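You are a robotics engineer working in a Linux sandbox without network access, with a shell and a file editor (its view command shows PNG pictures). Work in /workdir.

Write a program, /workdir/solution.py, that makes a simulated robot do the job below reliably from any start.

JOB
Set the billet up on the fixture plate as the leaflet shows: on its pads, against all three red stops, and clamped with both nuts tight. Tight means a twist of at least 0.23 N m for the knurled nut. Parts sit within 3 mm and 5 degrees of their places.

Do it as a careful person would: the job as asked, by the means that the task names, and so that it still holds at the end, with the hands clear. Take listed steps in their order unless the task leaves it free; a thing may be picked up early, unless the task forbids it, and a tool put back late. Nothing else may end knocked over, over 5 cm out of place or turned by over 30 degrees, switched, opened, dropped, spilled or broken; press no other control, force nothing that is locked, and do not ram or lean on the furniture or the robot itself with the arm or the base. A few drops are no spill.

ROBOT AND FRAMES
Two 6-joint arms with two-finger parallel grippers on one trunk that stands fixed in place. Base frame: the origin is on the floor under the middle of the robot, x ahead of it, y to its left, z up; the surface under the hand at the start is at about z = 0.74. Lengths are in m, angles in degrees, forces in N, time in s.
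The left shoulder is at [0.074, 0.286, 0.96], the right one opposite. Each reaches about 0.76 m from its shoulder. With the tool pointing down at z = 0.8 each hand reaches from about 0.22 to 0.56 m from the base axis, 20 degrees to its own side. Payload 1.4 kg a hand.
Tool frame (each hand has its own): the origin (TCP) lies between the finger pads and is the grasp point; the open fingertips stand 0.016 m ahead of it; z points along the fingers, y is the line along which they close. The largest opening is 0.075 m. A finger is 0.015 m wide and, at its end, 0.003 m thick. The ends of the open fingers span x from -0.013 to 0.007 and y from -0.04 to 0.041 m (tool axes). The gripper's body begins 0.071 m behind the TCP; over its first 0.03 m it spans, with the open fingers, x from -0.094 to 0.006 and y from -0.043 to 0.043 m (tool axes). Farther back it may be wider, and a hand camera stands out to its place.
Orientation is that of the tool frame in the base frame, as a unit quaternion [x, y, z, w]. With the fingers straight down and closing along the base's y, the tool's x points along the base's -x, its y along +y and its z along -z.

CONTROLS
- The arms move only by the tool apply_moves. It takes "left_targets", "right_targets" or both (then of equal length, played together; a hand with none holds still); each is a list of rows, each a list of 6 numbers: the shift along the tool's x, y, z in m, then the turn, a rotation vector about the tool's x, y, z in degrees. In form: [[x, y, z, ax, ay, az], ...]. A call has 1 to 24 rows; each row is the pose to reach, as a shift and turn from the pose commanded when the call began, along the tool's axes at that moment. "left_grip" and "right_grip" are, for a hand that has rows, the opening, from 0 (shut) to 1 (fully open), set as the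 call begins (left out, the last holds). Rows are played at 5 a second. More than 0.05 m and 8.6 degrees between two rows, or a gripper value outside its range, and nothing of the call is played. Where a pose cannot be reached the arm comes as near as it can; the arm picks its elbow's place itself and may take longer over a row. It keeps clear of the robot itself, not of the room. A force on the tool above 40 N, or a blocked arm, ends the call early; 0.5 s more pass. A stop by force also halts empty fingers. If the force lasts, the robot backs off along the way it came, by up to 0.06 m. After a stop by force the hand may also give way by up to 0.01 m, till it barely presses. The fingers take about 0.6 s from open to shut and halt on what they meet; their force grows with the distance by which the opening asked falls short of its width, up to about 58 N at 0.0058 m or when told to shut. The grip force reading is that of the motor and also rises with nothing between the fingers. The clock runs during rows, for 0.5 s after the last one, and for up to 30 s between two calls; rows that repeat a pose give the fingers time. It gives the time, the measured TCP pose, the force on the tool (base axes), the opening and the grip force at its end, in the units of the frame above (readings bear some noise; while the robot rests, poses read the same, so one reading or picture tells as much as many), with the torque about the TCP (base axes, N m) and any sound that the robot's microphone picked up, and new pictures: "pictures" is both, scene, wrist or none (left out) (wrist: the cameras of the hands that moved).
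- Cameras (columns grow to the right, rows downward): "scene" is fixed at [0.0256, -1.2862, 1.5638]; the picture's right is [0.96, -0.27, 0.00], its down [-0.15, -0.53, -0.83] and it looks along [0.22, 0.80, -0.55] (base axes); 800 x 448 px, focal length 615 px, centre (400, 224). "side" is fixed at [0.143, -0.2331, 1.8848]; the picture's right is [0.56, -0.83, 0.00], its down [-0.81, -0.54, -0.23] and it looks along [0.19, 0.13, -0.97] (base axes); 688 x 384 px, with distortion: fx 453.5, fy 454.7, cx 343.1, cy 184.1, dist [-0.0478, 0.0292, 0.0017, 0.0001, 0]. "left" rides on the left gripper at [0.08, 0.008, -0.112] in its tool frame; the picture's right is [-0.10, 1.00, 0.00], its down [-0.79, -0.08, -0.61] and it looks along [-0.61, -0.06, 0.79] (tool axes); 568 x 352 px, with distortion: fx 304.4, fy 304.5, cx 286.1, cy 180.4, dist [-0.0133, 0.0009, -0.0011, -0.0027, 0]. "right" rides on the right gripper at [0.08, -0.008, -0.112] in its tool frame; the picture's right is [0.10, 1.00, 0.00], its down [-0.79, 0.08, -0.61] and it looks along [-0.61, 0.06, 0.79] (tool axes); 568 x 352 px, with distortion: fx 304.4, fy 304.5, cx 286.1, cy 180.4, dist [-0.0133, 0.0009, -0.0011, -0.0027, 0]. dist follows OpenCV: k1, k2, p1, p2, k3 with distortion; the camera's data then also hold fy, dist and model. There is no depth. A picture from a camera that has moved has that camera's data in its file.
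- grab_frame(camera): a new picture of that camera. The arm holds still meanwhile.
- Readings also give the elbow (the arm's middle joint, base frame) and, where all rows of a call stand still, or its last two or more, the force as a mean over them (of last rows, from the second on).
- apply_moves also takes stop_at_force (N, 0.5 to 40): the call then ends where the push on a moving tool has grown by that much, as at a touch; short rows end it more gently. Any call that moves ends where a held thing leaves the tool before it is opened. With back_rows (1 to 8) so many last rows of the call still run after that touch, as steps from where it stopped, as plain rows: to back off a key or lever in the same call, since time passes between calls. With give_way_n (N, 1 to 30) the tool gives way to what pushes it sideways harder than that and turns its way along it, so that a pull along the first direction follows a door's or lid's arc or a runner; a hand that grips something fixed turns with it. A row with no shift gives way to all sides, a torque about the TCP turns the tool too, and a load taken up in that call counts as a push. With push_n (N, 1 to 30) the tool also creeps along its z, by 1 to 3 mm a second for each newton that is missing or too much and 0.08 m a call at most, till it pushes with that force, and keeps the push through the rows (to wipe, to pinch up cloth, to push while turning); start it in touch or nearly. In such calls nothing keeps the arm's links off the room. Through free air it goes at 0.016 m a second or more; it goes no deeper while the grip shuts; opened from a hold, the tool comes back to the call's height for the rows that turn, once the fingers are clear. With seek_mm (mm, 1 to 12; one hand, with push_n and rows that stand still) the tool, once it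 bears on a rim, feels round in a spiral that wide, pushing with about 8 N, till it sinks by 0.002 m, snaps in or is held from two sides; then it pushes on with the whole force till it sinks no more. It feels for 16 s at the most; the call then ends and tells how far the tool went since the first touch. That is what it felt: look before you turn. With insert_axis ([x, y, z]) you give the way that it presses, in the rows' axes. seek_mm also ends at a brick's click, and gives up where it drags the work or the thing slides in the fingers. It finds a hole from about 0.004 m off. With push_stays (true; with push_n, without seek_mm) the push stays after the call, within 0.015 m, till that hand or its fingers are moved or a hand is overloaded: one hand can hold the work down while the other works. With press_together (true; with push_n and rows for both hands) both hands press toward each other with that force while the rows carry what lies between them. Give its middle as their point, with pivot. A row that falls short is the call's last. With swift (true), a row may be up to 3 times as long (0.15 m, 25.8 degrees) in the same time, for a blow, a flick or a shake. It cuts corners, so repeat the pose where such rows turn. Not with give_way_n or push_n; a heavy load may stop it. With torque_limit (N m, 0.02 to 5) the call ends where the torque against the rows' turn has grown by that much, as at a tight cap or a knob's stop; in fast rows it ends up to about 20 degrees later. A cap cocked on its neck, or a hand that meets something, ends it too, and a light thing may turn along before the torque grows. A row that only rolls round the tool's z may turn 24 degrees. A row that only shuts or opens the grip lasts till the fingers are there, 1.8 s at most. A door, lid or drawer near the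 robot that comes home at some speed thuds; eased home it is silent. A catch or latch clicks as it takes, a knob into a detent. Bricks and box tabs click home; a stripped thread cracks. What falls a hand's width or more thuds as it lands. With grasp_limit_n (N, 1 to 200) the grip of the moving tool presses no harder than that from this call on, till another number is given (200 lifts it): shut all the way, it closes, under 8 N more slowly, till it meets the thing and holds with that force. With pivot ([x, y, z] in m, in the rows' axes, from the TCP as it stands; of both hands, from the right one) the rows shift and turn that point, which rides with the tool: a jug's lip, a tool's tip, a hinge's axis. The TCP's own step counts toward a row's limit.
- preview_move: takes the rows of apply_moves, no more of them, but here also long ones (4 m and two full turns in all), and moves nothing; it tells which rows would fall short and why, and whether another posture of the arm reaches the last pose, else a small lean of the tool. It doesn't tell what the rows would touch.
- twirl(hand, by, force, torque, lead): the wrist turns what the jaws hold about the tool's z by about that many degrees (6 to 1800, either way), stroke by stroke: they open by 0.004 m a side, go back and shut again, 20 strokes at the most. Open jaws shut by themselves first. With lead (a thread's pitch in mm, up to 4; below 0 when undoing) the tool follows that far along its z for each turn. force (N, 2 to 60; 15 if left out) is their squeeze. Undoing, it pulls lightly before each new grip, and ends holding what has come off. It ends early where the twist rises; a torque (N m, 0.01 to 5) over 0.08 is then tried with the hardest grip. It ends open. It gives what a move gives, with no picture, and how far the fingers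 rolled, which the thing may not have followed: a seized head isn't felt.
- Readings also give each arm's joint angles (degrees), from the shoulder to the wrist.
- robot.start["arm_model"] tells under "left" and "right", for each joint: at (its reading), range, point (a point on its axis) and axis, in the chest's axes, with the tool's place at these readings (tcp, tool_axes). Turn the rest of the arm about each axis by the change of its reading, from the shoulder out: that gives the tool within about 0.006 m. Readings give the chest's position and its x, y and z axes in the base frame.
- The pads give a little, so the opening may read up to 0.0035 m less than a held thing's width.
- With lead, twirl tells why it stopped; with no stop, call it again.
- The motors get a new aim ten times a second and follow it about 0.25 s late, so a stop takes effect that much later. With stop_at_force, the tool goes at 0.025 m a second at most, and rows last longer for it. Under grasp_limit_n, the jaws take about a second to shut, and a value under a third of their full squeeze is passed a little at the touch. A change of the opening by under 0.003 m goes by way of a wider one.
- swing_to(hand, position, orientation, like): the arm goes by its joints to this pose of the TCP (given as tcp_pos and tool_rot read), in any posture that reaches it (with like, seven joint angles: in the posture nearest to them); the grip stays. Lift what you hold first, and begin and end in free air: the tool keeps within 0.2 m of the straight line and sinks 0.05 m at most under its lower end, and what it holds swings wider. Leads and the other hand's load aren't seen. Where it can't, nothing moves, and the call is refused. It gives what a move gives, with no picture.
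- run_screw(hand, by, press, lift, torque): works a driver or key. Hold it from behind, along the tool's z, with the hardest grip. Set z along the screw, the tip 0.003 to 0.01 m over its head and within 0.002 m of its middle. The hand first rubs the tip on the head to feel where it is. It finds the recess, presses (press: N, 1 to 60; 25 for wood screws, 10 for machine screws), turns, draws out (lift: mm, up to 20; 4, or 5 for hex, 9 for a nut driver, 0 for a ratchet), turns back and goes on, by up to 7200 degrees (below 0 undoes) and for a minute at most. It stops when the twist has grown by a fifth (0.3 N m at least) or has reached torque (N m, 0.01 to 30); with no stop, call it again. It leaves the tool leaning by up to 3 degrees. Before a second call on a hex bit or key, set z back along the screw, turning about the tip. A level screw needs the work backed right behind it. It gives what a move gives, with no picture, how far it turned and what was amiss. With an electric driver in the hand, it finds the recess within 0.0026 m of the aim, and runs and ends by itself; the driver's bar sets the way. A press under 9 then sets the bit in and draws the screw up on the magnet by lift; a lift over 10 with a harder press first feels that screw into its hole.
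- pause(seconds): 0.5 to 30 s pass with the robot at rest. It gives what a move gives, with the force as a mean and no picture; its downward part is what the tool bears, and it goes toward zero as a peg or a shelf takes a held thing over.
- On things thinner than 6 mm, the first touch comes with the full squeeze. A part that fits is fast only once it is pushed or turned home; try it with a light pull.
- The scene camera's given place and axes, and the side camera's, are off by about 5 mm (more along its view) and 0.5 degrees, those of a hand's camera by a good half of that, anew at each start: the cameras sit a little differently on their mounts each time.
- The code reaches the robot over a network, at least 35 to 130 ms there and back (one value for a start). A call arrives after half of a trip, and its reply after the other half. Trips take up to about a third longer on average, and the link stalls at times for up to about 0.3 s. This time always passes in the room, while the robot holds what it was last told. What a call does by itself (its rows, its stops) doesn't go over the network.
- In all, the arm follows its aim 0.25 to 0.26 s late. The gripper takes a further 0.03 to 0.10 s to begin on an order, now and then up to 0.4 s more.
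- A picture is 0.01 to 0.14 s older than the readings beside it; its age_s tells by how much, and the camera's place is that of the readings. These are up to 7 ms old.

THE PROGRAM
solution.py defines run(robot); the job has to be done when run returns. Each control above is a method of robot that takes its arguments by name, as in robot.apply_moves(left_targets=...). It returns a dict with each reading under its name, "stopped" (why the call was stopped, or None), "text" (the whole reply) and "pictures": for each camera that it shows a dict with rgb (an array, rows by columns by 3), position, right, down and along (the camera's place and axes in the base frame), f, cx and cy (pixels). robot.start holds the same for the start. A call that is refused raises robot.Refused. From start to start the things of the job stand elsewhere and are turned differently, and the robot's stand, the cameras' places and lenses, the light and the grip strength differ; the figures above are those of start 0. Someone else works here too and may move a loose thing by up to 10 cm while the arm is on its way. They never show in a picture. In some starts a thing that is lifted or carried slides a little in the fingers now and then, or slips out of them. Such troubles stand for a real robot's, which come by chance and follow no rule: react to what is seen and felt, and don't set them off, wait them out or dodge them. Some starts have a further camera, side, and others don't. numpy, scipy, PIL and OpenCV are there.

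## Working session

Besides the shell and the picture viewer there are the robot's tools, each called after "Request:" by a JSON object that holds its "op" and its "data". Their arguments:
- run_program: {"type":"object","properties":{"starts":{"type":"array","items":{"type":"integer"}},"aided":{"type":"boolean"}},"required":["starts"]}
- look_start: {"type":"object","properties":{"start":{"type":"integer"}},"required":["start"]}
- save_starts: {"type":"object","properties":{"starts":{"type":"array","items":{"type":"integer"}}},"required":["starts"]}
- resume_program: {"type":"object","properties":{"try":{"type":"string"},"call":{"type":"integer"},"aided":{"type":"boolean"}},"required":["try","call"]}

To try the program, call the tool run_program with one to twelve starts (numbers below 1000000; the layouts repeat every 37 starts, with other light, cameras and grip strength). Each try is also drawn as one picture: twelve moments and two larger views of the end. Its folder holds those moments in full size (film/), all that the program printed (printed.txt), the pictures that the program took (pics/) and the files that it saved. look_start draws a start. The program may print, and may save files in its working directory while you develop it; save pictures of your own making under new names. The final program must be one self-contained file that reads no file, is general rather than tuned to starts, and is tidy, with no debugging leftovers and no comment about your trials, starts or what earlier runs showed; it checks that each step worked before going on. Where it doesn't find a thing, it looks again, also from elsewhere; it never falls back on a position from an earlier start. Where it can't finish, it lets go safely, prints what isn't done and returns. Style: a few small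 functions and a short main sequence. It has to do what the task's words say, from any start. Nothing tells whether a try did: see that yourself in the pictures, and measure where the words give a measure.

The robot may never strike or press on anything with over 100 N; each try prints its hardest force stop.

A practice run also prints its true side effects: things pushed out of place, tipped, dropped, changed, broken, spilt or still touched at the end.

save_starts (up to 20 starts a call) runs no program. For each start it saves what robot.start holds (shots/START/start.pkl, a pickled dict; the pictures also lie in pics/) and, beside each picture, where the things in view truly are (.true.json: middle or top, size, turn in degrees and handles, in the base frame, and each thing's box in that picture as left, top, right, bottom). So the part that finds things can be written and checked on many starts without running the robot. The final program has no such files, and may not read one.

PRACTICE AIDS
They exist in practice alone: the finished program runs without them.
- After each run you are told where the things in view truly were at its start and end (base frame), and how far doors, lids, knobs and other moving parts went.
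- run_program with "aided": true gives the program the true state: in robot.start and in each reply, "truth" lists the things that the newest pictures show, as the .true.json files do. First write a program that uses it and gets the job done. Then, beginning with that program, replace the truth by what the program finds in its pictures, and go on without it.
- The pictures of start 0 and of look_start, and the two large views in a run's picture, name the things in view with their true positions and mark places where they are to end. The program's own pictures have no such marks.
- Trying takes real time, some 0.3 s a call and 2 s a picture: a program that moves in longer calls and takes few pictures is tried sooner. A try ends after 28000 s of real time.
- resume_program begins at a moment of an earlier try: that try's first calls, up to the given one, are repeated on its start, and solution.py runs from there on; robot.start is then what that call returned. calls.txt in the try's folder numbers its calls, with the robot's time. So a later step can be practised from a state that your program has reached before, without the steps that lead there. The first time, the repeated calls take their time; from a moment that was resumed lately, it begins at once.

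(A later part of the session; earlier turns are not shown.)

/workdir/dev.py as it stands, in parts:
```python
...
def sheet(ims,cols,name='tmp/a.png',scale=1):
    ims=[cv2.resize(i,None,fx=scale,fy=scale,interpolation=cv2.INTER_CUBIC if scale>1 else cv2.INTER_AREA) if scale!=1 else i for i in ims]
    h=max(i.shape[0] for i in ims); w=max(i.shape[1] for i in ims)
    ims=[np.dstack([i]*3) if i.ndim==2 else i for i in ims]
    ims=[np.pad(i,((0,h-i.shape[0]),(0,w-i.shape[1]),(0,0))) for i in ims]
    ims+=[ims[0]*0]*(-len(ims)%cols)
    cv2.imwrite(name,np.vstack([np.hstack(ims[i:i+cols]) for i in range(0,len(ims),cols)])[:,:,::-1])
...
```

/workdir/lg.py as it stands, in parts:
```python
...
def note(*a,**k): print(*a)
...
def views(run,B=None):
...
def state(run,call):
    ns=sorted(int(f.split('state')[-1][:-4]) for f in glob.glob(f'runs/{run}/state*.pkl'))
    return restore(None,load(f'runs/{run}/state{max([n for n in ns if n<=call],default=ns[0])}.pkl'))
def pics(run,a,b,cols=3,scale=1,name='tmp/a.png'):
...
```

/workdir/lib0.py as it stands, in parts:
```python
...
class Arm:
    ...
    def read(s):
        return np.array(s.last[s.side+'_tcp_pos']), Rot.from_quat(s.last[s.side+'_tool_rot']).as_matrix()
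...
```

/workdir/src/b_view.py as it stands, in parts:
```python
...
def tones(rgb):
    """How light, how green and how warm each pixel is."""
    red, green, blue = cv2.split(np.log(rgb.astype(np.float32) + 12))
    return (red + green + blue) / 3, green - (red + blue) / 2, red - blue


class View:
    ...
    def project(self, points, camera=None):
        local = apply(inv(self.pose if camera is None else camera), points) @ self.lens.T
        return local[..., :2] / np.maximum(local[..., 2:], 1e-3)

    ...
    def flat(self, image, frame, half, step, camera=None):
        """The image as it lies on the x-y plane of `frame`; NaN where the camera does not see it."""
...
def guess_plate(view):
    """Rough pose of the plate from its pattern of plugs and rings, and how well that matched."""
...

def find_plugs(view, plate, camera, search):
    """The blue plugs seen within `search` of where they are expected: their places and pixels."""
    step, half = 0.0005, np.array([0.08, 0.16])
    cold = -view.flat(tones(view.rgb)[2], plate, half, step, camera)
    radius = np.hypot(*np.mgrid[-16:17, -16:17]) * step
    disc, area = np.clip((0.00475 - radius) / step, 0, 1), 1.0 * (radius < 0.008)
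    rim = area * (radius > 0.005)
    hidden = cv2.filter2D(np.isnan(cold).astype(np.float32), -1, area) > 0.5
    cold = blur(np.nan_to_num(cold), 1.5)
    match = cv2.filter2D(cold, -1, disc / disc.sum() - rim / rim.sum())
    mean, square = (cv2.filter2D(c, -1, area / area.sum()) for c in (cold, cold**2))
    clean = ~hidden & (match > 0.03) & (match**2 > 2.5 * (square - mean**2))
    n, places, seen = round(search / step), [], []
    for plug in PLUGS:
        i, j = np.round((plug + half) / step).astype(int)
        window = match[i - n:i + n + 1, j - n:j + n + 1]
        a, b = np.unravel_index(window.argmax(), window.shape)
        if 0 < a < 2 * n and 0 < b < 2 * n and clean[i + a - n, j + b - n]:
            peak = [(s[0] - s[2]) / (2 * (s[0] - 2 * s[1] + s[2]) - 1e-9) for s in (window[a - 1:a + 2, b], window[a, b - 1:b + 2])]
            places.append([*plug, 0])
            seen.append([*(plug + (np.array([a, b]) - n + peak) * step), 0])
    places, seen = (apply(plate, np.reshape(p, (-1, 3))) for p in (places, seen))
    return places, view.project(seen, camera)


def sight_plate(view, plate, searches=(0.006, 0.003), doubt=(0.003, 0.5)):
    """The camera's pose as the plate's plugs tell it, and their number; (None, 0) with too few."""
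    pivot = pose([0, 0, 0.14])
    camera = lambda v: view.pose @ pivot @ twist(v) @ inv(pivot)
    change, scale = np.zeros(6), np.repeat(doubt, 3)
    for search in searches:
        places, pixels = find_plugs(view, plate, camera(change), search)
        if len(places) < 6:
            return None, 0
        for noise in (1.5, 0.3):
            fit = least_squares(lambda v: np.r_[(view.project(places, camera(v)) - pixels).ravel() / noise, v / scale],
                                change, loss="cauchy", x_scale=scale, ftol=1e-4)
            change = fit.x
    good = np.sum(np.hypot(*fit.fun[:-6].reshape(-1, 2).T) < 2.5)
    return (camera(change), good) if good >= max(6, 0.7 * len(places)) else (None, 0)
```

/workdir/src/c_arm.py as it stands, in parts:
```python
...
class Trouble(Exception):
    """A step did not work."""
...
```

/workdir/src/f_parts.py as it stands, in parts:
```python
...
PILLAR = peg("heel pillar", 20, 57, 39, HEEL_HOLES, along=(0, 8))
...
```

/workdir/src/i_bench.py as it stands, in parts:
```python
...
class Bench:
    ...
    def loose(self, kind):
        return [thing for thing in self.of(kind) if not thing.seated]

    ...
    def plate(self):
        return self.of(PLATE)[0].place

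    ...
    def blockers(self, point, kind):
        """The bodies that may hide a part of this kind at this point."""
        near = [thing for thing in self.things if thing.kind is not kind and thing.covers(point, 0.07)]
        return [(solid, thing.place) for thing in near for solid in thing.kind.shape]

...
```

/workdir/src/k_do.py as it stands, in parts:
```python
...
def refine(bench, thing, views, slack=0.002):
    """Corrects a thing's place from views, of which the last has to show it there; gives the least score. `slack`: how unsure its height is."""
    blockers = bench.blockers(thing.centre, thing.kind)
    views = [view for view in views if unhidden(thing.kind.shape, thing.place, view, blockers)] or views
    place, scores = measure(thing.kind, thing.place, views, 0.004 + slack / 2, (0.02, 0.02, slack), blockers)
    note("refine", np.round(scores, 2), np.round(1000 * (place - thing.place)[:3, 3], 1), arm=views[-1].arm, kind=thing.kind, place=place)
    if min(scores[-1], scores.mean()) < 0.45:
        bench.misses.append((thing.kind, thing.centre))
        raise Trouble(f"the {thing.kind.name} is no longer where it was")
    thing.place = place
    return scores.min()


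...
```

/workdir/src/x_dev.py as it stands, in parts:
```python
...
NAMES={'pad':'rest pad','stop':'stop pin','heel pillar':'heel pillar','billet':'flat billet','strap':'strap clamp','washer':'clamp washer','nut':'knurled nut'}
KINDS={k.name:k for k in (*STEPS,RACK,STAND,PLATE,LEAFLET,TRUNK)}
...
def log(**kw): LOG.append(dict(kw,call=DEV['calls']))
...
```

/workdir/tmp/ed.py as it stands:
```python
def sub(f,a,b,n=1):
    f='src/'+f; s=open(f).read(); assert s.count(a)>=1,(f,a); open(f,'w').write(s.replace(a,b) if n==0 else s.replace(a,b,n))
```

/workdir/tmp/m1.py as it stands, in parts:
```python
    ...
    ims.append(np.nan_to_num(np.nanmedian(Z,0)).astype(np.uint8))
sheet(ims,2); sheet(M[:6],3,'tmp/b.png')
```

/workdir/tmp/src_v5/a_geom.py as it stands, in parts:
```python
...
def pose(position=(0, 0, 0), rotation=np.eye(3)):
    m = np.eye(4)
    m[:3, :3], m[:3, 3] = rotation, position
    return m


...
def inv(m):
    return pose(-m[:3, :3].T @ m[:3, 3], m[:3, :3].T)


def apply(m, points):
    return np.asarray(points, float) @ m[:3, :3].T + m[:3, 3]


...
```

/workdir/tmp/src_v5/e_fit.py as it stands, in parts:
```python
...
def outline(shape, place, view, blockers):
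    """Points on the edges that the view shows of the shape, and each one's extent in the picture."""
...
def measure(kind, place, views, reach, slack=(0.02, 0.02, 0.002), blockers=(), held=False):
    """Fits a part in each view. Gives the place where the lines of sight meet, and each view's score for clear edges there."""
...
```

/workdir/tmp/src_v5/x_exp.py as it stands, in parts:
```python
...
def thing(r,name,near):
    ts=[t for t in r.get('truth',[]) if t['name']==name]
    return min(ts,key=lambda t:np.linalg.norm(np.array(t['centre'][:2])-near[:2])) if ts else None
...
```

View /workdir/runs/042_start2006/pics/000_left.png

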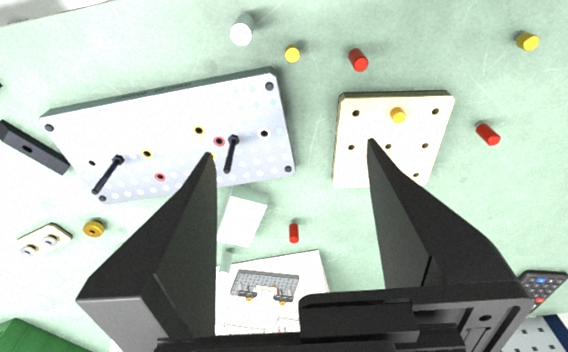

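```bash
cd /workdir && sed -n '/^33[0-9] /,/^481 /p' runs/042_start2008/notes.txt | grep -v checkpoint | cut -c1-170 | head -50; cat > tmp/x.py <<'E'
exec(open('lg.py').read())
pics('042_start2008',388,406,2,1.3)
E
python - < tmp/x.py
```

```text
334 approach [(1.97, array([ 4. , -0.4, -0.7])), (1.31, array([ 4. , -0.5, -0.7]))]
334 refine [2.28 0.79] [ 0.1  0.  -0.7]
338 refine [2.3  0.98 1.  ] [-0.   0.2 -1.9]
340 gripped 0.0189 [0.2 0.3 1.3]
345 plugs 13
345 line up [ 1.  -0.8  0.1] [1.02 0.79 0.58 0.5  0.5 ] [-0.3 -0.5 -0.2]
349 insert 0 0 [0 0] [ 1.8 -1.8  7.8] [ 0. -1.  4.]
351 plugs 15
351 line up [ 0.3 -0.9  0.6] [0.93 0.69 0.53 0.58 0.59] [-0. -0. -0.]
353 insert 0 0 [0 0] [0.1 1.1 7.3] [-2.  4.  4.]
361 insert 1 0 [0 0] [-0.6 -1.2  7.5] [ 2. -2.  4.]
369 insert -1 0 [0 0] [0.3 1.4 7.3] [-3.  2.  4.]
371 plugs 16
371 line up [ 0.2 -0.7  0.5] [0.91 0.77 0.58 0.58 0.68] [ 0.  -0.2 -0. ]
378 insert 0 0 [0 0] [ 1.  -1.9  8.7] [ 5. -4.  2.]
383 insert 2 0 [0 0] [ 1.1 -4.6  2. ] [-0.  0. -1.]
391 plugs 27
391 plugs 18
391 refine [1.23 1.74] [0.  0.4 0.4]
391 confirm True [0.  0.4 0.4 0.  0.  0. ]
391 plan heel pillar left (40, 0, 0, False) 3.7 6.4 direct
397 approach []
397 refine [1.15 0.14] [ 0.  0. -0.]
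397 TROUBLE the heel pillar is no longer where it was
406 search 3 [(0.49, array([0.659, 0.041, 0.768]), 1.0)]
419 search 7 [(0.68, array([ 0.474, -0.012,  0.775]), 0.0)]
481 search all [(0.61, array([ 0.474, -0.012,  0.775]), 0.0)]
```

View /workdir/tmp/a.png

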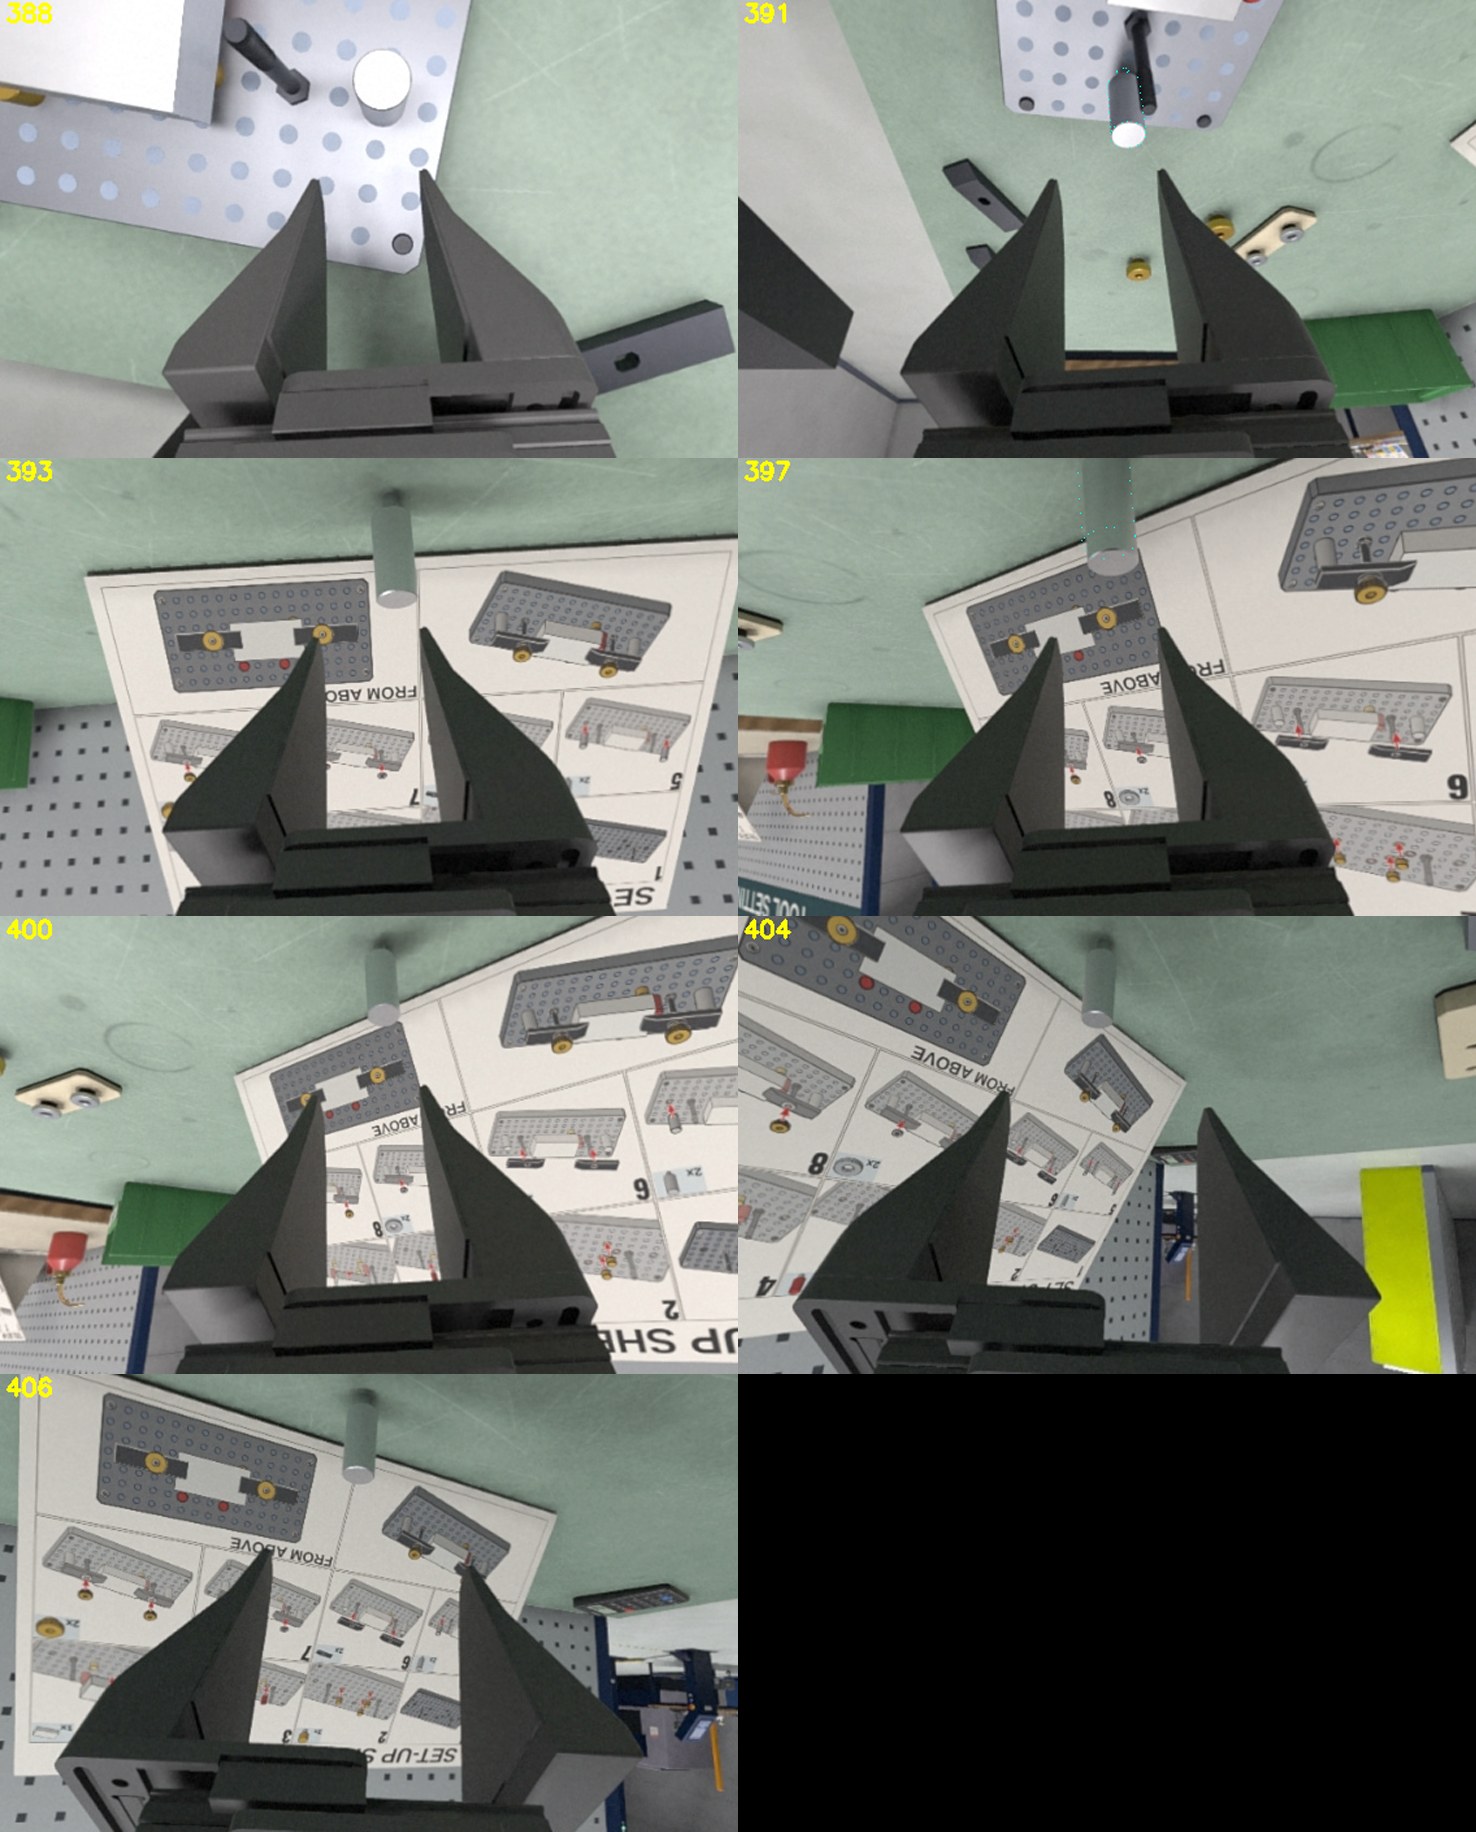

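```bash
cd /workdir && cat > tmp/x.py <<'E'
exec(open('lg.py').read())
run='042_start2008'
B=state(run,391); V,N=views(run,B)
th=B.loose(PILLAR)[0]; print(th.centre,th.score)
tr=[t for t in V[393].truth if t['name']=='heel pillar']; print([(t['centre']) for t in tr])
true=pose([0.669,0.039,0.74])
ims=[]
for c in (393,397,400,404,406):
    v=V[c]
    out=[]
    for dx in (-12,-9,-6,-3,0,3,6):
        p=pose([dx/1000,0,0])@true
        pl,s=measure(PILLAR,p,[v],0.003)
        out.append((dx,round(float(s[0]),2),np.round(1000*(pl-true)[:2,3],1).tolist()))
    print(c,v.side,np.round(v.eye,3),out)
    im=cv2.resize(v.rgb,None,fx=4,fy=4,interpolation=cv2.INTER_CUBIC)
    for P,col in((true,(255,0,0)),(th.place,(0,255,255))):
        for u,w in v.project(outline(PILLAR.shape,P,v,[])[0]): cv2.circle(im,(round(4*u+1.5),round(4*w+1.5)),1,col,-1)
    u,w=(4*v.project(true[:3,3]+[0,0,.03])).astype(int); w=max(w,250)
    ims.append(im[w-250:w+250,u-160:u+160])
sheet(ims,5,'tmp/a.png',1)
E
python - < tmp/x.py; sed -n '/^750 /,/^780 /p' runs/042_start2008/notes.txt | cut -c1-170
```

```text
[0.66 0.04 0.77] 0.7655415510208198
[[0.669, 0.039, 0.769], [0.42, -0.12, 0.78]]
393 left [0.48 0.04 0.88] [(-12, 1.05, [-10.3, 3.0]), (-9, 1.11, [-9.8, 3.0]), (-6, 1.13, [-9.5, 3.0]), (-3, 1.05, [-8.4, 3.0]), (0, 0.81, [-5.3, 3.0]), (3, 0.54, [2.2, 2.9]), (6, 0.52, [7.2, 2.8])]
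397 left [0.55 0.11 0.88] [(-12, 0.17, [-8.9, 1.3]), (-9, 0.4, [-6.4, 2.0]), (-6, 0.49, [-5.8, 2.0]), (-3, 1.1, [0.9, -2.1]), (0, 1.08, [1.3, -2.3]), (3, 1.03, [1.8, -2.6]), (6, 0.56, [3.9, -2.3])]
400 left [0.49 0.14 0.96] [(-12, 0.6, [-8.1, 1.5]), (-9, 0.95, [-5.4, 0.3]), (-6, 0.96, [-5.3, 0.2]), (-3, 0.97, [-4.9, -0.0]), (0, 0.94, [-4.0, -0.3]), (3, 0.49, [-0.7, -1.5]), (6, 0.0, [6.0, -0.0])]
404 right [ 0.5  -0.12  0.93] [(-12, 0.95, [-12.0, 1.1]), (-9, 0.97, [-11.6, 1.4]), (-6, 0.67, [-10.4, 0.5]), (-3, 0.07, [-3.4, 0.2]), (0, 0.01, [-0.0, -0.0]), (3, 0.01, [3.0, 0.0]), (6, 0.1, [6.4, -0.5])]
406 right [ 0.45 -0.02  0.93] [(-12, 0.97, [-11.5, 1.9]), (-9, 0.99, [-11.0, 2.1]), (-6, 0.99, [-10.4, 2.1]), (-3, 0.57, [-7.1, 1.9]), (0, 0.12, [-0.7, 0.7]), (3, -0.09, [3.0, -0.0]), (6, -0.1, [6.0, 0.0])]
750 search all [(0.41, array([0.657, 0.042, 0.769]), 1.0)]
750 plan heel pillar left (40, 0, 0, False) 3.4 6.1 direct
755 approach []
755 refine [0.9 0.7] [ 5.1 -1.1  0.2]
759 refine [0.58 1.12 0.85] [ 2.6 -1.9  0.6]
761 gripped 0.0191 [-0.7  0.4 -0.3]
766 plugs 42
766 line up [-0.8  1.3 -0. ] [1.03 0.61 0.35 0.31 0.37] [-1.5  0.3 -0.7]
773 insert 0 0 [0 0] [ 5.8 -5.3  9.3] [-2.  2.  8.]
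775 plugs 37
775 line up [-0.7  0.3 -0.1] [0.64 0.71 0.36 0.32 0.31] [ 1.  -0.4  0.4]
782 insert 0 0 [0 0] [ 4.5 -3.9  4.1] [-1.  1.  4.]
784 --- checkpoint
791 plugs 20
791 plugs 48
791 refine [1.34 0.68] [-0.3  0.   0.1]
791 confirm True [-0.3  0.   0.1  0.   0.   0. ]
791 --- checkpoint
791 plan strap right (-10, 0, -3, False) 1.6 2.4 direct
801 approach [(1.53, array([ 0.4,  0.7, -0.1]))]
801 refine [1.78 1.78 1.69] [-0.  0. -0.]
804 refine [1.77 1.79 1.69 1.52] [-0.1 -0.2 -0.1]
807 gripped 0.0255 [ 0.1 -0.   0.5]
812 plugs 27
812 line up [-0.2 -1.1  0.4] [1.71 1.52 1.09 0.91 0.97] [-0.   0.1 -0. ]
819 insert 0 0 [0 0] [ 0.8 -0.5  1.3] [ 0.  1. -1.]
821 --- checkpoint
826 plugs 42
826 plugs 42
826 refine [1.6  1.49] [ 0.9 -1.3  0. ]
826 confirm True [-1.3 -0.9  0.   0.   0.   0.2]
826 --- checkpoint
826 plan strap right (15, 180, 22, False) 2.2 4.4 direct
833 approach [(1.26, array([ 0.9, -0.4,  0.2]))]
833 refine [1.72 1.96 1.84] [-0.1  0.1  0.2]
836 refine [1.72 1.95 1.83 1.89] [-0.1  0.1 -0.1]
838 gripped 0.0255 [-0.3 -0.2  0.6]
844 plugs 19
844 line up [ 1.4 -0.7  0.6] [1.55 1.59 1.53 0.87 0.58] [-0.   0.1 -0. ]
849 insert 0 0 [0 0] [-0.6 -0.9  0.1] [-0.  1. -2.]
851 --- checkpoint
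856 plugs 14
856 plugs 55
856 refine [1.59 1.66] [ 0.8 -1.3  0. ]
856 confirm True [ 1.3  0.8  0.   0.   0.  -0.1]
856 --- checkpoint
856 plan washer right (20, 0, 0, False) 0.8 1.8 direct
863 approach [(1.48, array([-0.1, -0.2,  0.1]))]
863 refine [1.66 1.58] [-0.   0.   0.1]
867 refine [1.66 1.56 1.66] [-0.2  0.4  0.3]
868 gripped 0.0221 [ 0.8 -0.3  0.6]
873 plugs 12
873 line up [ 1.1 -1.3 -0. ] [1.28 1.24 0.71 0.31 0.06] [-0.8 -0.2 -0.5]
879 insert 0 0 [0 0] [ 1.2  1.2 11.7] [0. 1. 4.]
881 plugs 13
881 line up [-0.2 -0.2  0.5] [1.31 1.25 0.55 0.4  0.33] [-0.1  0.1 -0.1]
887 insert 0 0 [0 0] [0.5 0.2 1.7] [-4. -5. -0.]
889 --- checkpoint
894 plugs 12
894 plugs 44
894 refine [1.76 2.39] [-0.6 -0.4 -0.2]
894 confirm True [-0.6 -0.4 -0.2  0.   0.   0. ]
894 --- checkpoint
894 plan washer right (25, 0, 0, False) 1.1 2.5 direct
900 approach [(1.31, array([-1. , -0.3,  0.4]))]
900 refine [1.36 1.5 ] [-0.1 -0.1  0.1]
903 refine [1.35 1.49 1.64] [-0.3 -0.4  0.1]
905 gripped 0.0219 [1.4 0.2 1.1]
910 plugs 26
910 line up [-0.1 -0.1 -0.2] [1.33 1.32 0.69 0.33 0.22] [-0.5  0.1 -0.3]
913 insert 0 0 [0 0] [-0.1  0.2  1.2] [-1. -0.  2.]
915 --- checkpoint
920 plugs 45
920 plugs 18
920 refine [2.26 1.97] [ 0.4  0.2 -0.1]
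920 confirm True [ 0.4  0.2 -0.1  0.   0.   0. ]
920 --- checkpoint
920 plan nut right (20, 0, 0, False) 0.8 1.6 direct
925 approach [(1.74, array([-0.1,  0.9, -0.8])), (0.79, array([ 4. , -0.4,  1.8]))]
925 refine [2.18 1.94] [ 0.  -0.  -0.3]
928 refine [2.18 1.96 1.76] [ 0.1 -0.1 -0.3]
932 gripped 0.029 [ 0.6 -0.2 -0.2]
937 plugs 16
937 line up [ 1.1 -1.1  0. ] [1.52 1.45 0.79 0.59 0.53] [-0.1  0.2 -0.1]
942 insert 0 0 [0 0] [-0.6  1.   5.2] [3. 2. 4.]
944 thread 120 1.3 [-3. -3. -8.]
947 --- checkpoint
951 plugs 40
952 tighten left 0 175
959 stroke 0 169 [0.7 1.2 0.7] [-0.03, -0.14, 0.07] 0.0283
968 stroke 0 169 [-0.3 -1.1 -2. ] [-0.04, 0.01, 0.07] 0.0278
975 stroke 0 169 [ 0.6  1.1 -1. ] [0.02, -0.04, 0.03] 0.029
982 stroke 0 168 [ 0.1  0.4 -1.9] [-0.2, -0.2, 0.03] 0.029
990 stroke 0 169 [1.3 1.9 0.7] [0.12, -0.01, 0.06] 0.0278
997 stroke 0 169 [ 1.   1.5 -0.7] [0.09, -0.04, 0.07] 0.0285
1004 stroke 0 169 [0.9 1.5 0.4] [0.25, 0.24, 0.06] 0.029
1011 stroke 0 169 [0.8 1.4 0.7] [0.05, -0.02, 0.01] 0.0281
1018 stroke 0 169 [ 0.9  0.9 -0.6] [-0.25, -0.25, 0.06] 0.0283
1025 stroke 0 169 [1.  0.9 0.6] [-0.2, -0.3, 0.07] 0.029
1032 stroke 0 169 [ 0.5  0.8 -0.4] [-0.1, -0.44, 0.06] 0.0283
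1039 stroke 0 169 [0.3 1.3 0.6] [-0.07, -0.07, 0.07] 0.0276
1045 CALL stopped in row 16 (left hand): the torque grew by the amount asked; the commanded pose is now the measured one
1045 stroke 1 82 [ 2.6  0.7 -0.5] [-0.25, 0.02, -0.1] 0.0288
1050 CALL stopped in row 3 (left hand): the torque grew by the amount asked; the commanded pose is now the measured one
1050 stroke 2 3 [1.6 2.1 0.5] [-0.04, 0.01, -0.26] 0.0276
1059 plugs 35
1059 plugs 17
1059 refine [2.24 2.16] [-0.1  0.  -0.9]
1059 confirm True [-0.   0.1 -0.9  0.  -0.   0. ]
1059 --- checkpoint
1059 plan nut right (0, 0, 0, False) 0.1 0.3 direct
1066 approach [(2.04, array([ 0.3,  0. , -0.5])), (0.82, array([ 3.8, -2.3,  2.2]))]
1066 refine [2.23 2.22] [ 0.1 -0.1 -0.2]
1069 refine [2.21 2.22 1.93] [-0.1  0.3 -0.1]
1072 gripped 0.0281 [-0.3  0.3  1. ]
1075 CALL heard: thud | stopped in row 9 (right hand): the held thing left the tool; the commanded pose is now the measured one
1077 TROUBLE the right arm was stopped on its way: stopped in row 9 (right hand): the held thing left the tool; the commanded pose is now the measured one
1077 --- checkpoint
1086 search 3 [(1.96, array([ 0.434, -0.332,  0.75 ]), -1.0)]
1086 plan nut right (-135, 0, 0, False) 3.4 17.1 [[0.28, -0.31, 0.75], [0.0, 1.0, 0.0]]
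1091 approach [(1.6, array([-0.4,  0.6, -0.8])), (0.77, array([-3.7,  1.4, -0.6]))]
1091 refine [2.16 1.6 ] [ 0.2 -0.  -0.2]
1094 refine [2.15 1.6  1.52] [ 0.2 -0.1 -0.3]
1096 gripped 0.0276 [0.5 0.1 0.9]
1104 --- checkpoint
1104 plan nut right (50, 0, 0, False) 3.0 7.1 direct
1110 approach [(1.06, array([ 4.1, -2.2,  0. ])), (0.49, array([ 4.8,  2. , -4.4]))]
1110 refine [1.41 1.62] [0.2 0.1 0.2]
1113 refine [1.41 1.61 1.52] [-0.4 -0.2  0.4]
1116 gripped 0.029 [ 0.3 -0.6  0.1]
1121 plugs 0
1121 line up [0. 0. 0.] [1.66 1.71 0.32 0.18 0.  ] [ 0.1 -0.1  0.1]
1124 insert 0 0 [0 0] [0.8 0.  6.1] [ 1. -1.  5.]
1127 thread 175 1.4 [ 1. -4. -7.]
1130 --- checkpoint
1132 plugs 41
1133 tighten right 0 175
1139 stroke 0 169 [-0.2  1.2 -0.2] [-0.05, 0.01, 0.05] 0.0281
1146 stroke 0 169 [-0.7  1.6 -3.7] [-0.07, 0.15, 0.08] 0.0285
1153 stroke 0 169 [-0.3  1.5 -0.5] [-0.05, 0.2, 0.03] 0.029
1160 stroke 0 169 [ 0.1  0.3 -2.1] [-0.03, -0.04, 0.07] 0.0278
1168 stroke 0 168 [ 0.3  0.4 -1.5] [0.15, -0.31, 0.09] 0.0285
1175 stroke 0 169 [-0.4  1.4  0.3] [0.0, 0.11, 0.07] 0.029
1182 stroke 0 169 [-0.8  2.6 -1.3] [0.28, -0.08, 0.05] 0.0278
1189 stroke 0 169 [-0.4  1.5 -0.4] [-0.14, 0.34, 0.06] 0.0283
1196 stroke 0 169 [-0.5  1.5 -0.9] [-0.18, 0.35, 0.03] 0.029
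1204 stroke 0 169 [ 0.   0.8 -1.3] [-0.03, 0.01, 0.06] 0.0283
1212 stroke 0 169 [-0.9  2.3 -0.6] [-0.03, 0.18, 0.05] 0.0281
1219 stroke 0 167 [ 0.2  0.4 -2.3] [-0.12, 0.1, 0.35] 0.029
1225 CALL stopped in row 6 (right hand): the torque grew by the amount asked; the commanded pose is now the measured one
1225 stroke 1 24 [-0.8  3.9 -0.8] [0.03, -0.26, 0.04] 0.0276
1230 CALL stopped in row 3 (right hand): the torque grew by the amount asked; the commanded pose is now the measured one
1230 stroke 2 4 [-0.9  3.9  0.3] [-0.09, -0.01, -0.22] 0.0288
1239 plugs 37
1239 plugs 11
1239 refine [2.12 2.15] [-0.3  0.  -0.7]
1239 confirm True [-0.   0.3 -0.7  0.   0.  -0. ]
1243 plugs 39
1244 tighten left 0 175
1249 CALL stopped in row 3 (left hand): the torque grew by the amount asked; the commanded pose is now the measured one
1249 stroke 1 8 [ 3.1  2.9 -0.1] [-0.14, -0.07, -0.2] 0.0276
1254 CALL stopped in row 3 (left hand): the torque grew by the amount asked; the commanded pose is now the measured one
1254 stroke 2 9 [2.5 2.6 2.6] [-0.12, -0.06, -0.07] 0.0276
1262 plugs 42
1263 tighten right 0 175
1268 CALL stopped in row 3 (right hand): the torque grew by the amount asked; the commanded pose is now the measured one
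1268 stroke 1 5 [-0.4  2.  -0.2] [-0.08, -0.24, 0.0] 0.0288
1273 CALL stopped in row 3 (right hand): the torque grew by the amount asked; the commanded pose is now the measured one
1273 stroke 2 3 [-0.6  2.9  0.9] [-0.01, -0.1, 0.06] 0.0281
1281 --- checkpoint
```

View /workdir/tmp/a.png

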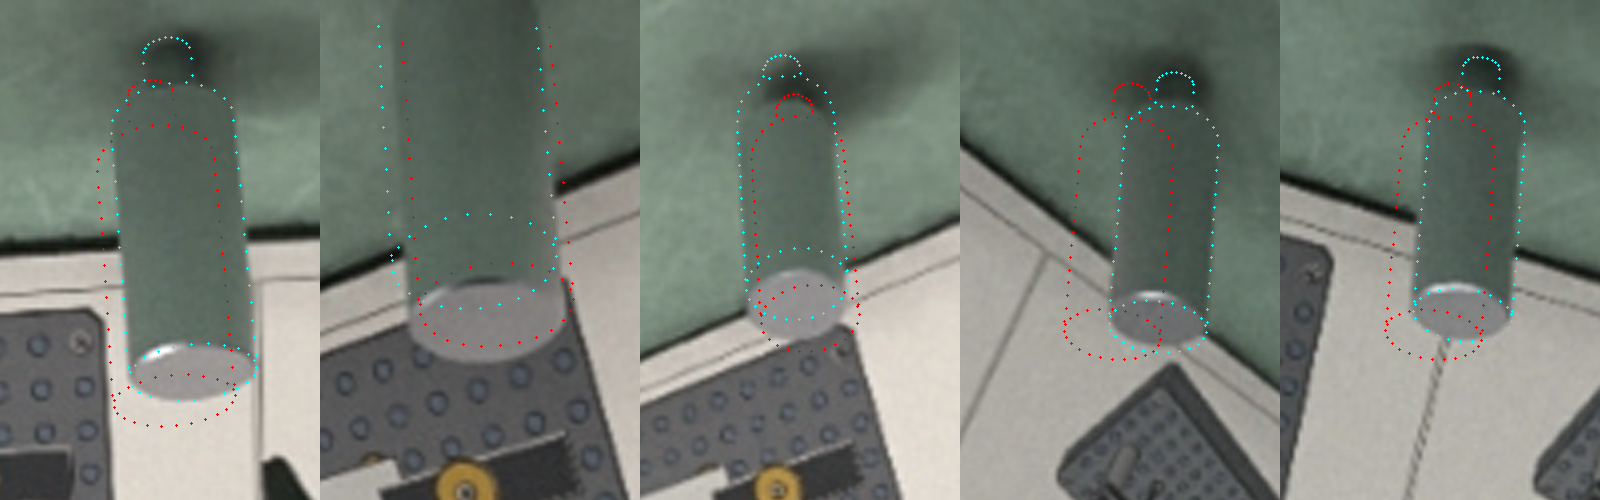

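```bash
cd /workdir && cat > tmp/x.py <<'E'
exec(open('lg.py').read())
import inspect
src=open('src/b_view.py').read()
a=src.index('def find_plugs'); b=src.index('def sight_plate')
code=src[a:b].replace("cold = -view.flat(tones(view.rgb)[2], plate, half, step, camera)","cold = view.flat(W*tones(view.rgb)[0]-tones(view.rgb)[2], plate, half, step, camera)")
exec(code)
V,N=views('042_start2006')
L=[(c,v,guess_plate(v)) for c,v in V.items() if v.side=='left' and c>80]
for W in (0,0.3,0.5,0.8):
    print(W,[sight_plate(v,g[1],(0.008,0.006,0.003),(0.03,6))[1] for c,v,g in L])
for run in ('042_start2005','042_start2008','042_start2010'):
    B=state(run,10**6); V,N=views(run,B)
    cs=sorted({n['call'] for n in N if ' plugs ' in n['line'] and n['call'] in V})
    res={}
    for W in (0,0.3,0.5):
        res[W]=[sight_plate(V[c],B.plate) for c in cs]
        d=[1000*np.linalg.norm(apply(inv(a[0]),B.plate[:3,3])-apply(inv(b[0]),B.plate[:3,3])) for a,b in zip(res[0],res[W]) if a[1] and b[1]]
        print(run,W,np.mean([r[1] for r in res[W]]).round(1),sum(r[1]==0 for r in res[W]),len(cs),np.percentile(d,[50,90,100]))
E
python - < tmp/x.py
```

```text
0 [14, 0, 11, 0, 6, 0, 0, 27, 0, 0, 0, 13, 0, 26, 14, 28, 11, 0, 9, 0, 0]
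0.3 [16, 0, 0, 0, 0, 0, 0, 34, 0, 0, 0, 0, 0, 31, 16, 26, 12, 0, 13, 0, 0]
0.5 [18, 0, 13, 0, 0, 0, 0, 35, 0, 9, 0, 0, 0, 33, 19, 27, 13, 0, 13, 0, 0]
0.8 [26, 0, 14, 0, 16, 0, 13, 45, 0, 11, 0, 0, 0, 34, 17, 26, 12, 0, 13, 0, 0]
042_start2005 0 29.9 2 34 [0. 0. 0.]
042_start2005 0.3 24.0 4 34 [0.12 0.51 1.59]
042_start2005 0.5 21.6 5 34 [0.18 0.87 1.19]
042_start2008 0 31.9 2 39 [0. 0. 0.]
042_start2008 0.3 25.3 2 39 [0.18 0.51 1.22]
042_start2008 0.5 20.8 4 39 [0.26 0.54 0.94]
042_start2010 0 34.0 1 36 [0. 0. 0.]
042_start2010 0.3 25.9 3 36 [0.16 0.86 1.67]
042_start2010 0.5 21.4 4 36 [0.22 0.6  1.9 ]
```

```bash
cd /workdir && cat > tmp/wide.py <<'E'
exec(open('lg.py').read())
import os
for d in sorted(glob.glob('runs/02[6-9]_*')+glob.glob('runs/03[0-5]_*')+glob.glob('runs/042_*')):
    run=d[5:]
    if not os.path.exists(d+'/log.pkl') or 'no longer' not in open(d+'/notes.txt').read(): continue
    try:
        B=state(run,10**6); V,N=views(run,B)
    except Exception as e: print(run,'skip'); continue
    for i,n in enumerate(N):
        if 'no longer where' in n['line'] and ' refine ' in N[i-1]['line']:
            r=N[i-1]; c=r['call']; k=KINDS[r['kind']]; ns=len(r['line'].split('[')[1].split(']')[0].split())
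            vs=[V[x] for x in sorted(V) if x<=c][-ns:]
            S=state(run,c-1); bl=S.blockers(r['place'][:3,3],k)
            p,s=measure(k,r['place'],vs,0.012,(0.02,0.02,0.002),bl)
            cen=apply(p,[0,0,k.height/2])
            tr=[np.linalg.norm(np.array(t['centre'])-cen) for t in (r['now'] or []) if t['name']==NAMES[k.name]]
            print(run,c,k.name,r['line'].split('refine')[1].split(']')[0],'->',np.round(s,2),'true dist',round(1000*min(tr,default=9)),flush=True)
E
timeout 560 python - < tmp/wide.py | sort -t'>' -k2 | cut -c1-120
```

```text
026_start2 441 strap  [ 1.72  2.15 -0.06 -> [ 1.69  2.12 -0.01] true dist 93
030_start28 702 nut  [ 1.91 -0.03 -> [ 1.9 -0. ] true dist 74
035_start46 1311 nut  [-0. -0. -> [-0.  0.] true dist 214
031_start29 160 pad  [-0. -0. -> [-0. -0.] true dist 104
042_start2004 329 heel pillar  [-0.09 -0.09 -> [-0. -0.] true dist 159
035_start52 450 billet  [0.32 0.28 0.53 -> [0.   0.04 1.04] true dist 119
035_start40 926 strap  [0.02 0.03 0.25 -> [0.   0.08 0.28] true dist 326
035_start49 838 stop  [0.03 0.26 -> [0.   0.84] true dist 9
035_start46 1226 nut  [ 0. -0. -> [0. 0.] true dist 133
042_start2007 183 pad  [ 0. -0. -> [0. 0.] true dist 158
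035_start41 291 pad  [0. 0. -> [0. 0.] true dist 48
035_start49 752 stop  [-0.  0. -> [0. 0.] true dist 59
042_start2008 487 heel pillar  [0.33 0.5  -> [0.01 0.59] true dist 108
035_start52 637 billet  [0.11 0.24 0.7  -> [0.02 0.   1.1 ] true dist 167
026_start23 343 billet  [0.15 0.1  0.01 -> [0.02 0.07 0.15] true dist 50
030_start11 291 pad  [2.   0.07 -> [0.02 0.24] true dist 46
035_start46 224 pad  [0.74 0.   -> [0.02 1.23] true dist 5
035_start38 1191 washer  [0.56 0.5  0.11 -> [0.06 0.03 0.65] true dist 37
035_start38 1563 washer  [0.28 0.39 -> [0.07 1.58] true dist 11
035_start52 822 billet  [0.13 0.22 0.11 -> [0.08 0.32 0.  ] true dist 77
035_start52 543 billet  [0.07 0.11 0.43 -> [0.1  0.01 1.16] true dist 123
031_start6 188 pad  [0.18 0.   -> [0.21 0.  ] true dist 17
031_start21 440 heel pillar  [0.06 0.45 -> [0.24 0.05] true dist 113
042_start2007 100 pad  [1.17 0.04 -> [0.3  1.32] true dist 4
032_start43 159 pad  [0.32 0.   -> [0.33 0.  ] true dist 21
032_start43 1076 strap  [0.13 0.28 -> [0.34 0.35] true dist 57
042_start2008 397 heel pillar  [1.15 0.14 -> [0.39 0.93] true dist 2
030_start11 409 pad  [1.26 0.24 -> [0.48 1.24] true dist 6
032_start43 765 strap  [0.24 0.22 -> [0.5 0. ] true dist 17
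032_start6 589 strap  [0.35 0.24 -> [0.56 0.  ] true dist 29
035_start52 731 billet  [0.27 0.25 0.38 -> [0.65 0.5  0.05] true dist 137
035_start38 1007 washer  [0.85 0.43 -> [0.76 0.77] true dist 128
032_start43 355 pad  [0. 0. -> [0.82 0.  ] true dist 19
042_start2008 671 heel pillar  [0.53 0.21 -> [0.83 0.03] true dist 317
042_start2007 200 pad  [0. 0. -> [0.89 0.21] true dist 4
042_start2008 581 heel pillar  [0.96 0.1  -> [0.95 0.04] true dist 195
035_start40 616 heel pillar  [0.96 0.09 -> [0.97 0.1 ] true dist 56
035_start40 1211 strap  [1.07 0.15 0.6  0.14 -> [1.07 0.17 0.56 0.01] true dist 724
032_start43 878 strap  [1.03 0.23 -> [1.18 0.21] true dist 14
032_start43 261 pad  [1.52 0.   -> [1.5  1.87] true dist 1
027_start6 141 pad  [1.66 0.   -> [1.6 0. ] true dist 2
042_start2010 127 pad  [1.71 0.   -> [1.67 0.  ] true dist 81
029_start23 439 strap  [1.72 1.86 1.57 0.05 -> [1.71 1.83 1.57 0.  ] true dist 93
034_start28 460 strap  [1.8  1.87 1.91 0.01 -> [1.77 1.84 1.87 0.  ] true dist 98
034_start28 852 nut  [1.81 0.   -> [1.77 1.97] true dist 5
031_start22 397 strap  [ 1.87  1.59 -0.   -> [1.83 1.58 0.  ] true dist 62
030_start18 404 strap  [ 1.92  1.7  -0.07 -> [1.9  1.67 0.  ] true dist 80
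042_start2009 430 strap  [ 1.98  1.73 -0.12 -> [1.95 1.69 0.  ] true dist 74
026_start28 104 pad  [1.98 2.01 0.   -> [1.95 1.99 0.  ] true dist 5
031_start21 170 pad  [1.99 0.   -> [1.96 0.  ] true dist 72
034_start2 597 nut  [2.02 2.27 0.   -> [1.96 2.23 0.  ] true dist 57
027_start10 595 nut  [2.05 2.07 0.07 -> [1.99 2.04 0.  ] true dist 78
035_start52 103 pad  [2.08 0.   -> [2.07 0.  ] true dist 74
030_start11 130 pad  [ 2.16 -0.03 -> [2.14 0.  ] true dist 93
042_start2005 503 nut  [ 2.16  2.16 -0.   -> [2.14 2.16 0.  ] true dist 72
034_start80 139 pad  [2.24 2.35 0.   -> [2.16 2.3  0.  ] true dist 61
027_start28 103 pad  [2.22 1.84 0.   -> [2.18 1.8  0.  ] true dist 5
030_start15 106 pad  [2.2  1.99 0.01 -> [2.18 1.95 0.  ] true dist 74
026_start28 153 pad  [2.26 2.16 0.   -> [2.22 2.12 0.  ] true dist 5
027_start7 203 pad  [2.29 2.1  0.   -> [2.25 2.05 0.  ] true dist 3
027_start6 161 pad  [2.26 0.   -> [2.26 0.  ] true dist 2
027_start7 184 pad  [2.27 0.   -> [2.26 0.  ] true dist 3
027_start7 168 pad  [2.31 0.   -> [2.29 0.  ] true dist 3
035_start41 164 pad  [2.33 1.92 0.   -> [2.29 1.85 0.  ] true dist 5
```

```bash
cd /workdir && cp -r src tmp/src_v6 && cat > tmp/x.py <<'E'
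exec(open('tmp/ed.py').read())
sub('src/k_do.py','''    place, scores = measure(thing.kind, thing.place, views, 0.004 + slack / 2, (0.02, 0.02, slack), blockers)
    note("refine", np.round(scores, 2), np.round(1000 * (place - thing.place)[:3, 3], 1), arm=views[-1].arm, kind=thing.kind, place=place)
    if min(scores[-1], scores.mean()) < 0.45:
        bench.misses.append((thing.kind, thing.centre))
        raise Trouble(f"the {thing.kind.name} is no longer where it was")
    thing.place = place
    return scores.min()
''','''    for reach, least in ((0.004 + slack / 2, 0.45), (0.012, 0.6)):
        place, scores = measure(thing.kind, thing.place, views, reach, (0.02, 0.02, slack), blockers)
        note("refine", np.round(scores, 2), np.round(1000 * (place - thing.place)[:3, 3], 1), arm=views[-1].arm, kind=thing.kind, place=place)
        if min(scores[-1], scores.mean()) > least:
            thing.place = place
            return scores.min()
    bench.misses.append((thing.kind, thing.centre))
    raise Trouble(f"the {thing.kind.name} is no longer where it was")
''')
exec(open('lg.py').read())
pics('042_start2007',96,113,3,0.9,'tmp/a.png')
pics('042_start2007',180,213,3,0.9,'tmp/b.png')
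E
python - < tmp/x.py; sed -n '1,/^215 /p' runs/042_start2007/notes.txt | grep -vE "checkpoint|plugs|line up" | cut -c1-190 | head -50
```

```text
95 stock [14, 14] lea0.88 rac1.68 was1.19 bil1.07 str1.68 str1.49 nut1.97 nut1.78 sto1.48 sto1.13 sto1.05 pad1.37 pad1.30 pad1.02 was1.12 was1.12 hee1.22 hee0.91
95 plan pad left (140, 0, 0, False) 2.9 18.4 [[0.33, 0.31, 0.75], [0.5, 0.87, 0.0]]
100 approach [(0.58, array([-9.2, -2.1,  0. ]))]
100 refine [1.17 0.04] [ 0.2  0.1 -0. ]
100 TROUBLE the pad is no longer where it was
113 search 3 [(1.24, array([0.288, 0.099, 0.753]), 1.0), (1.15, array([0.298, 0.08 , 0.748]), 0.0), (1.05, array([0.489, 0.354, 0.753]), 1.0)]
113 plan pad right (90, 0, 0, False) 1.3 12.4 [[0.29, -0.19, 0.75], [0.0, 1.0, 0.0]]
120 approach [(1.6, array([-9.6, 21.6,  6. ]))]
120 refine [1.87 1.74] [ 0.  -0.1  0.3]
120 plan pad left (0, 0, 0, False) 0.1 0.4 direct
128 approach [(1.67, array([-1.8,  0.4, -0.7])), (0.51, array([2.3, 0.4, 0.5]))]
128 refine [1.73 1.94] [ 0.1  0.1 -0.5]
131 refine [1.74 1.95 1.75] [ 0.  -0.  -0.4]
134 gripped 0.0143 [0.2 0.3 0.8]
142 insert 0 0 [0 0] [ 0.3 -1.5 -1.8] [ 0. -2.  2.]
149 refine [2.18 1.99] [-0.2  0.3 -0.4]
149 confirm True [-0.2  0.3 -0.4  0.   0.   0. ]
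149 plan pad right (0, 0, 0, False) 1.1 1.3 direct
156 approach [(1.68, array([0.1, 2.3, 0.4]))]
156 refine [1.83 1.79] [-0.  -0.   0.2]
160 refine [1.82 1.79 1.74] [ 0.  -0.2 -0.1]
161 gripped 0.0143 [0.3 0.6 0.9]
170 insert 0 0 [0 0] [ 0.1  0.5 -0.7] [-1. -0.  4.]
177 refine [2.12 1.77] [-0.2  0.1  0. ]
177 confirm True [-0.2  0.1  0.   0.   0.   0. ]
177 plan pad right (0, 0, 0, False) 0.1 0.5 direct
183 approach []
183 refine [ 0. -0.] [-0.  0.  0.]
183 TROUBLE the pad is no longer where it was
195 search 3 [(0.98, array([0.337, 0.27 , 0.754]), 1.0)]
195 plan pad left (5, 0, 0, False) 0.2 0.8 direct
200 approach []
200 refine [0. 0.] [ 0. -0.  0.]
200 TROUBLE the pad is no longer where it was
213 search 3 [(0.48, array([0.341, 0.283, 0.754]), -1.0)]
223 search 7 [(0.48, array([0.342, 0.283, 0.754]), -1.0)]
285 search all [(0.53, array([0.342, 0.283, 0.754]), -1.0)]
285 plan pad left (140, 0, 0, False) 2.9 18.4 [[0.33, 0.31, 0.75], [0.5, 0.87, 0.0]]
290 approach []
290 refine [1.46 1.39] [-0.7  0.4  0.4]
293 refine [1.44 1.38 1.49] [-0.5 -0.2  0.5]
299 gripped 0.0143 [-1.3  0.6  2.6]
307 plan pad left (50, 0, 0, False) 2.8 7.8 direct
313 approach [(0.83, array([2. , 3.1, 0.4])), (0.51, array([5.1, 8.6, 5.6]))]
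313 refine [1.24 1.34] [ 0.3 -0.1  0.3]
316 refine [1.25 1.37 1.38] [-0.1 -0.   0.3]
322 gripped 0.0143 [-1.  -0.3  2.1]
324 CALL stopped in row 6 (left hand): the held thing left the tool; the commanded pose is now the measured one
326 TROUBLE the left arm was stopped on its way: stopped in row 6 (left hand): the held thing left the tool; the commanded pose is now the measured one
333 search 3 [(0.61, array([0.321, 0.279, 0.753]), 1.0)]Traceback (most recent call last):
  File "<stdin>", line 2, in <module>
  File "<string>", line 2, in sub
FileNotFoundError: [Errno 2] No such file or directory: 'src/src/k_do.py'
```

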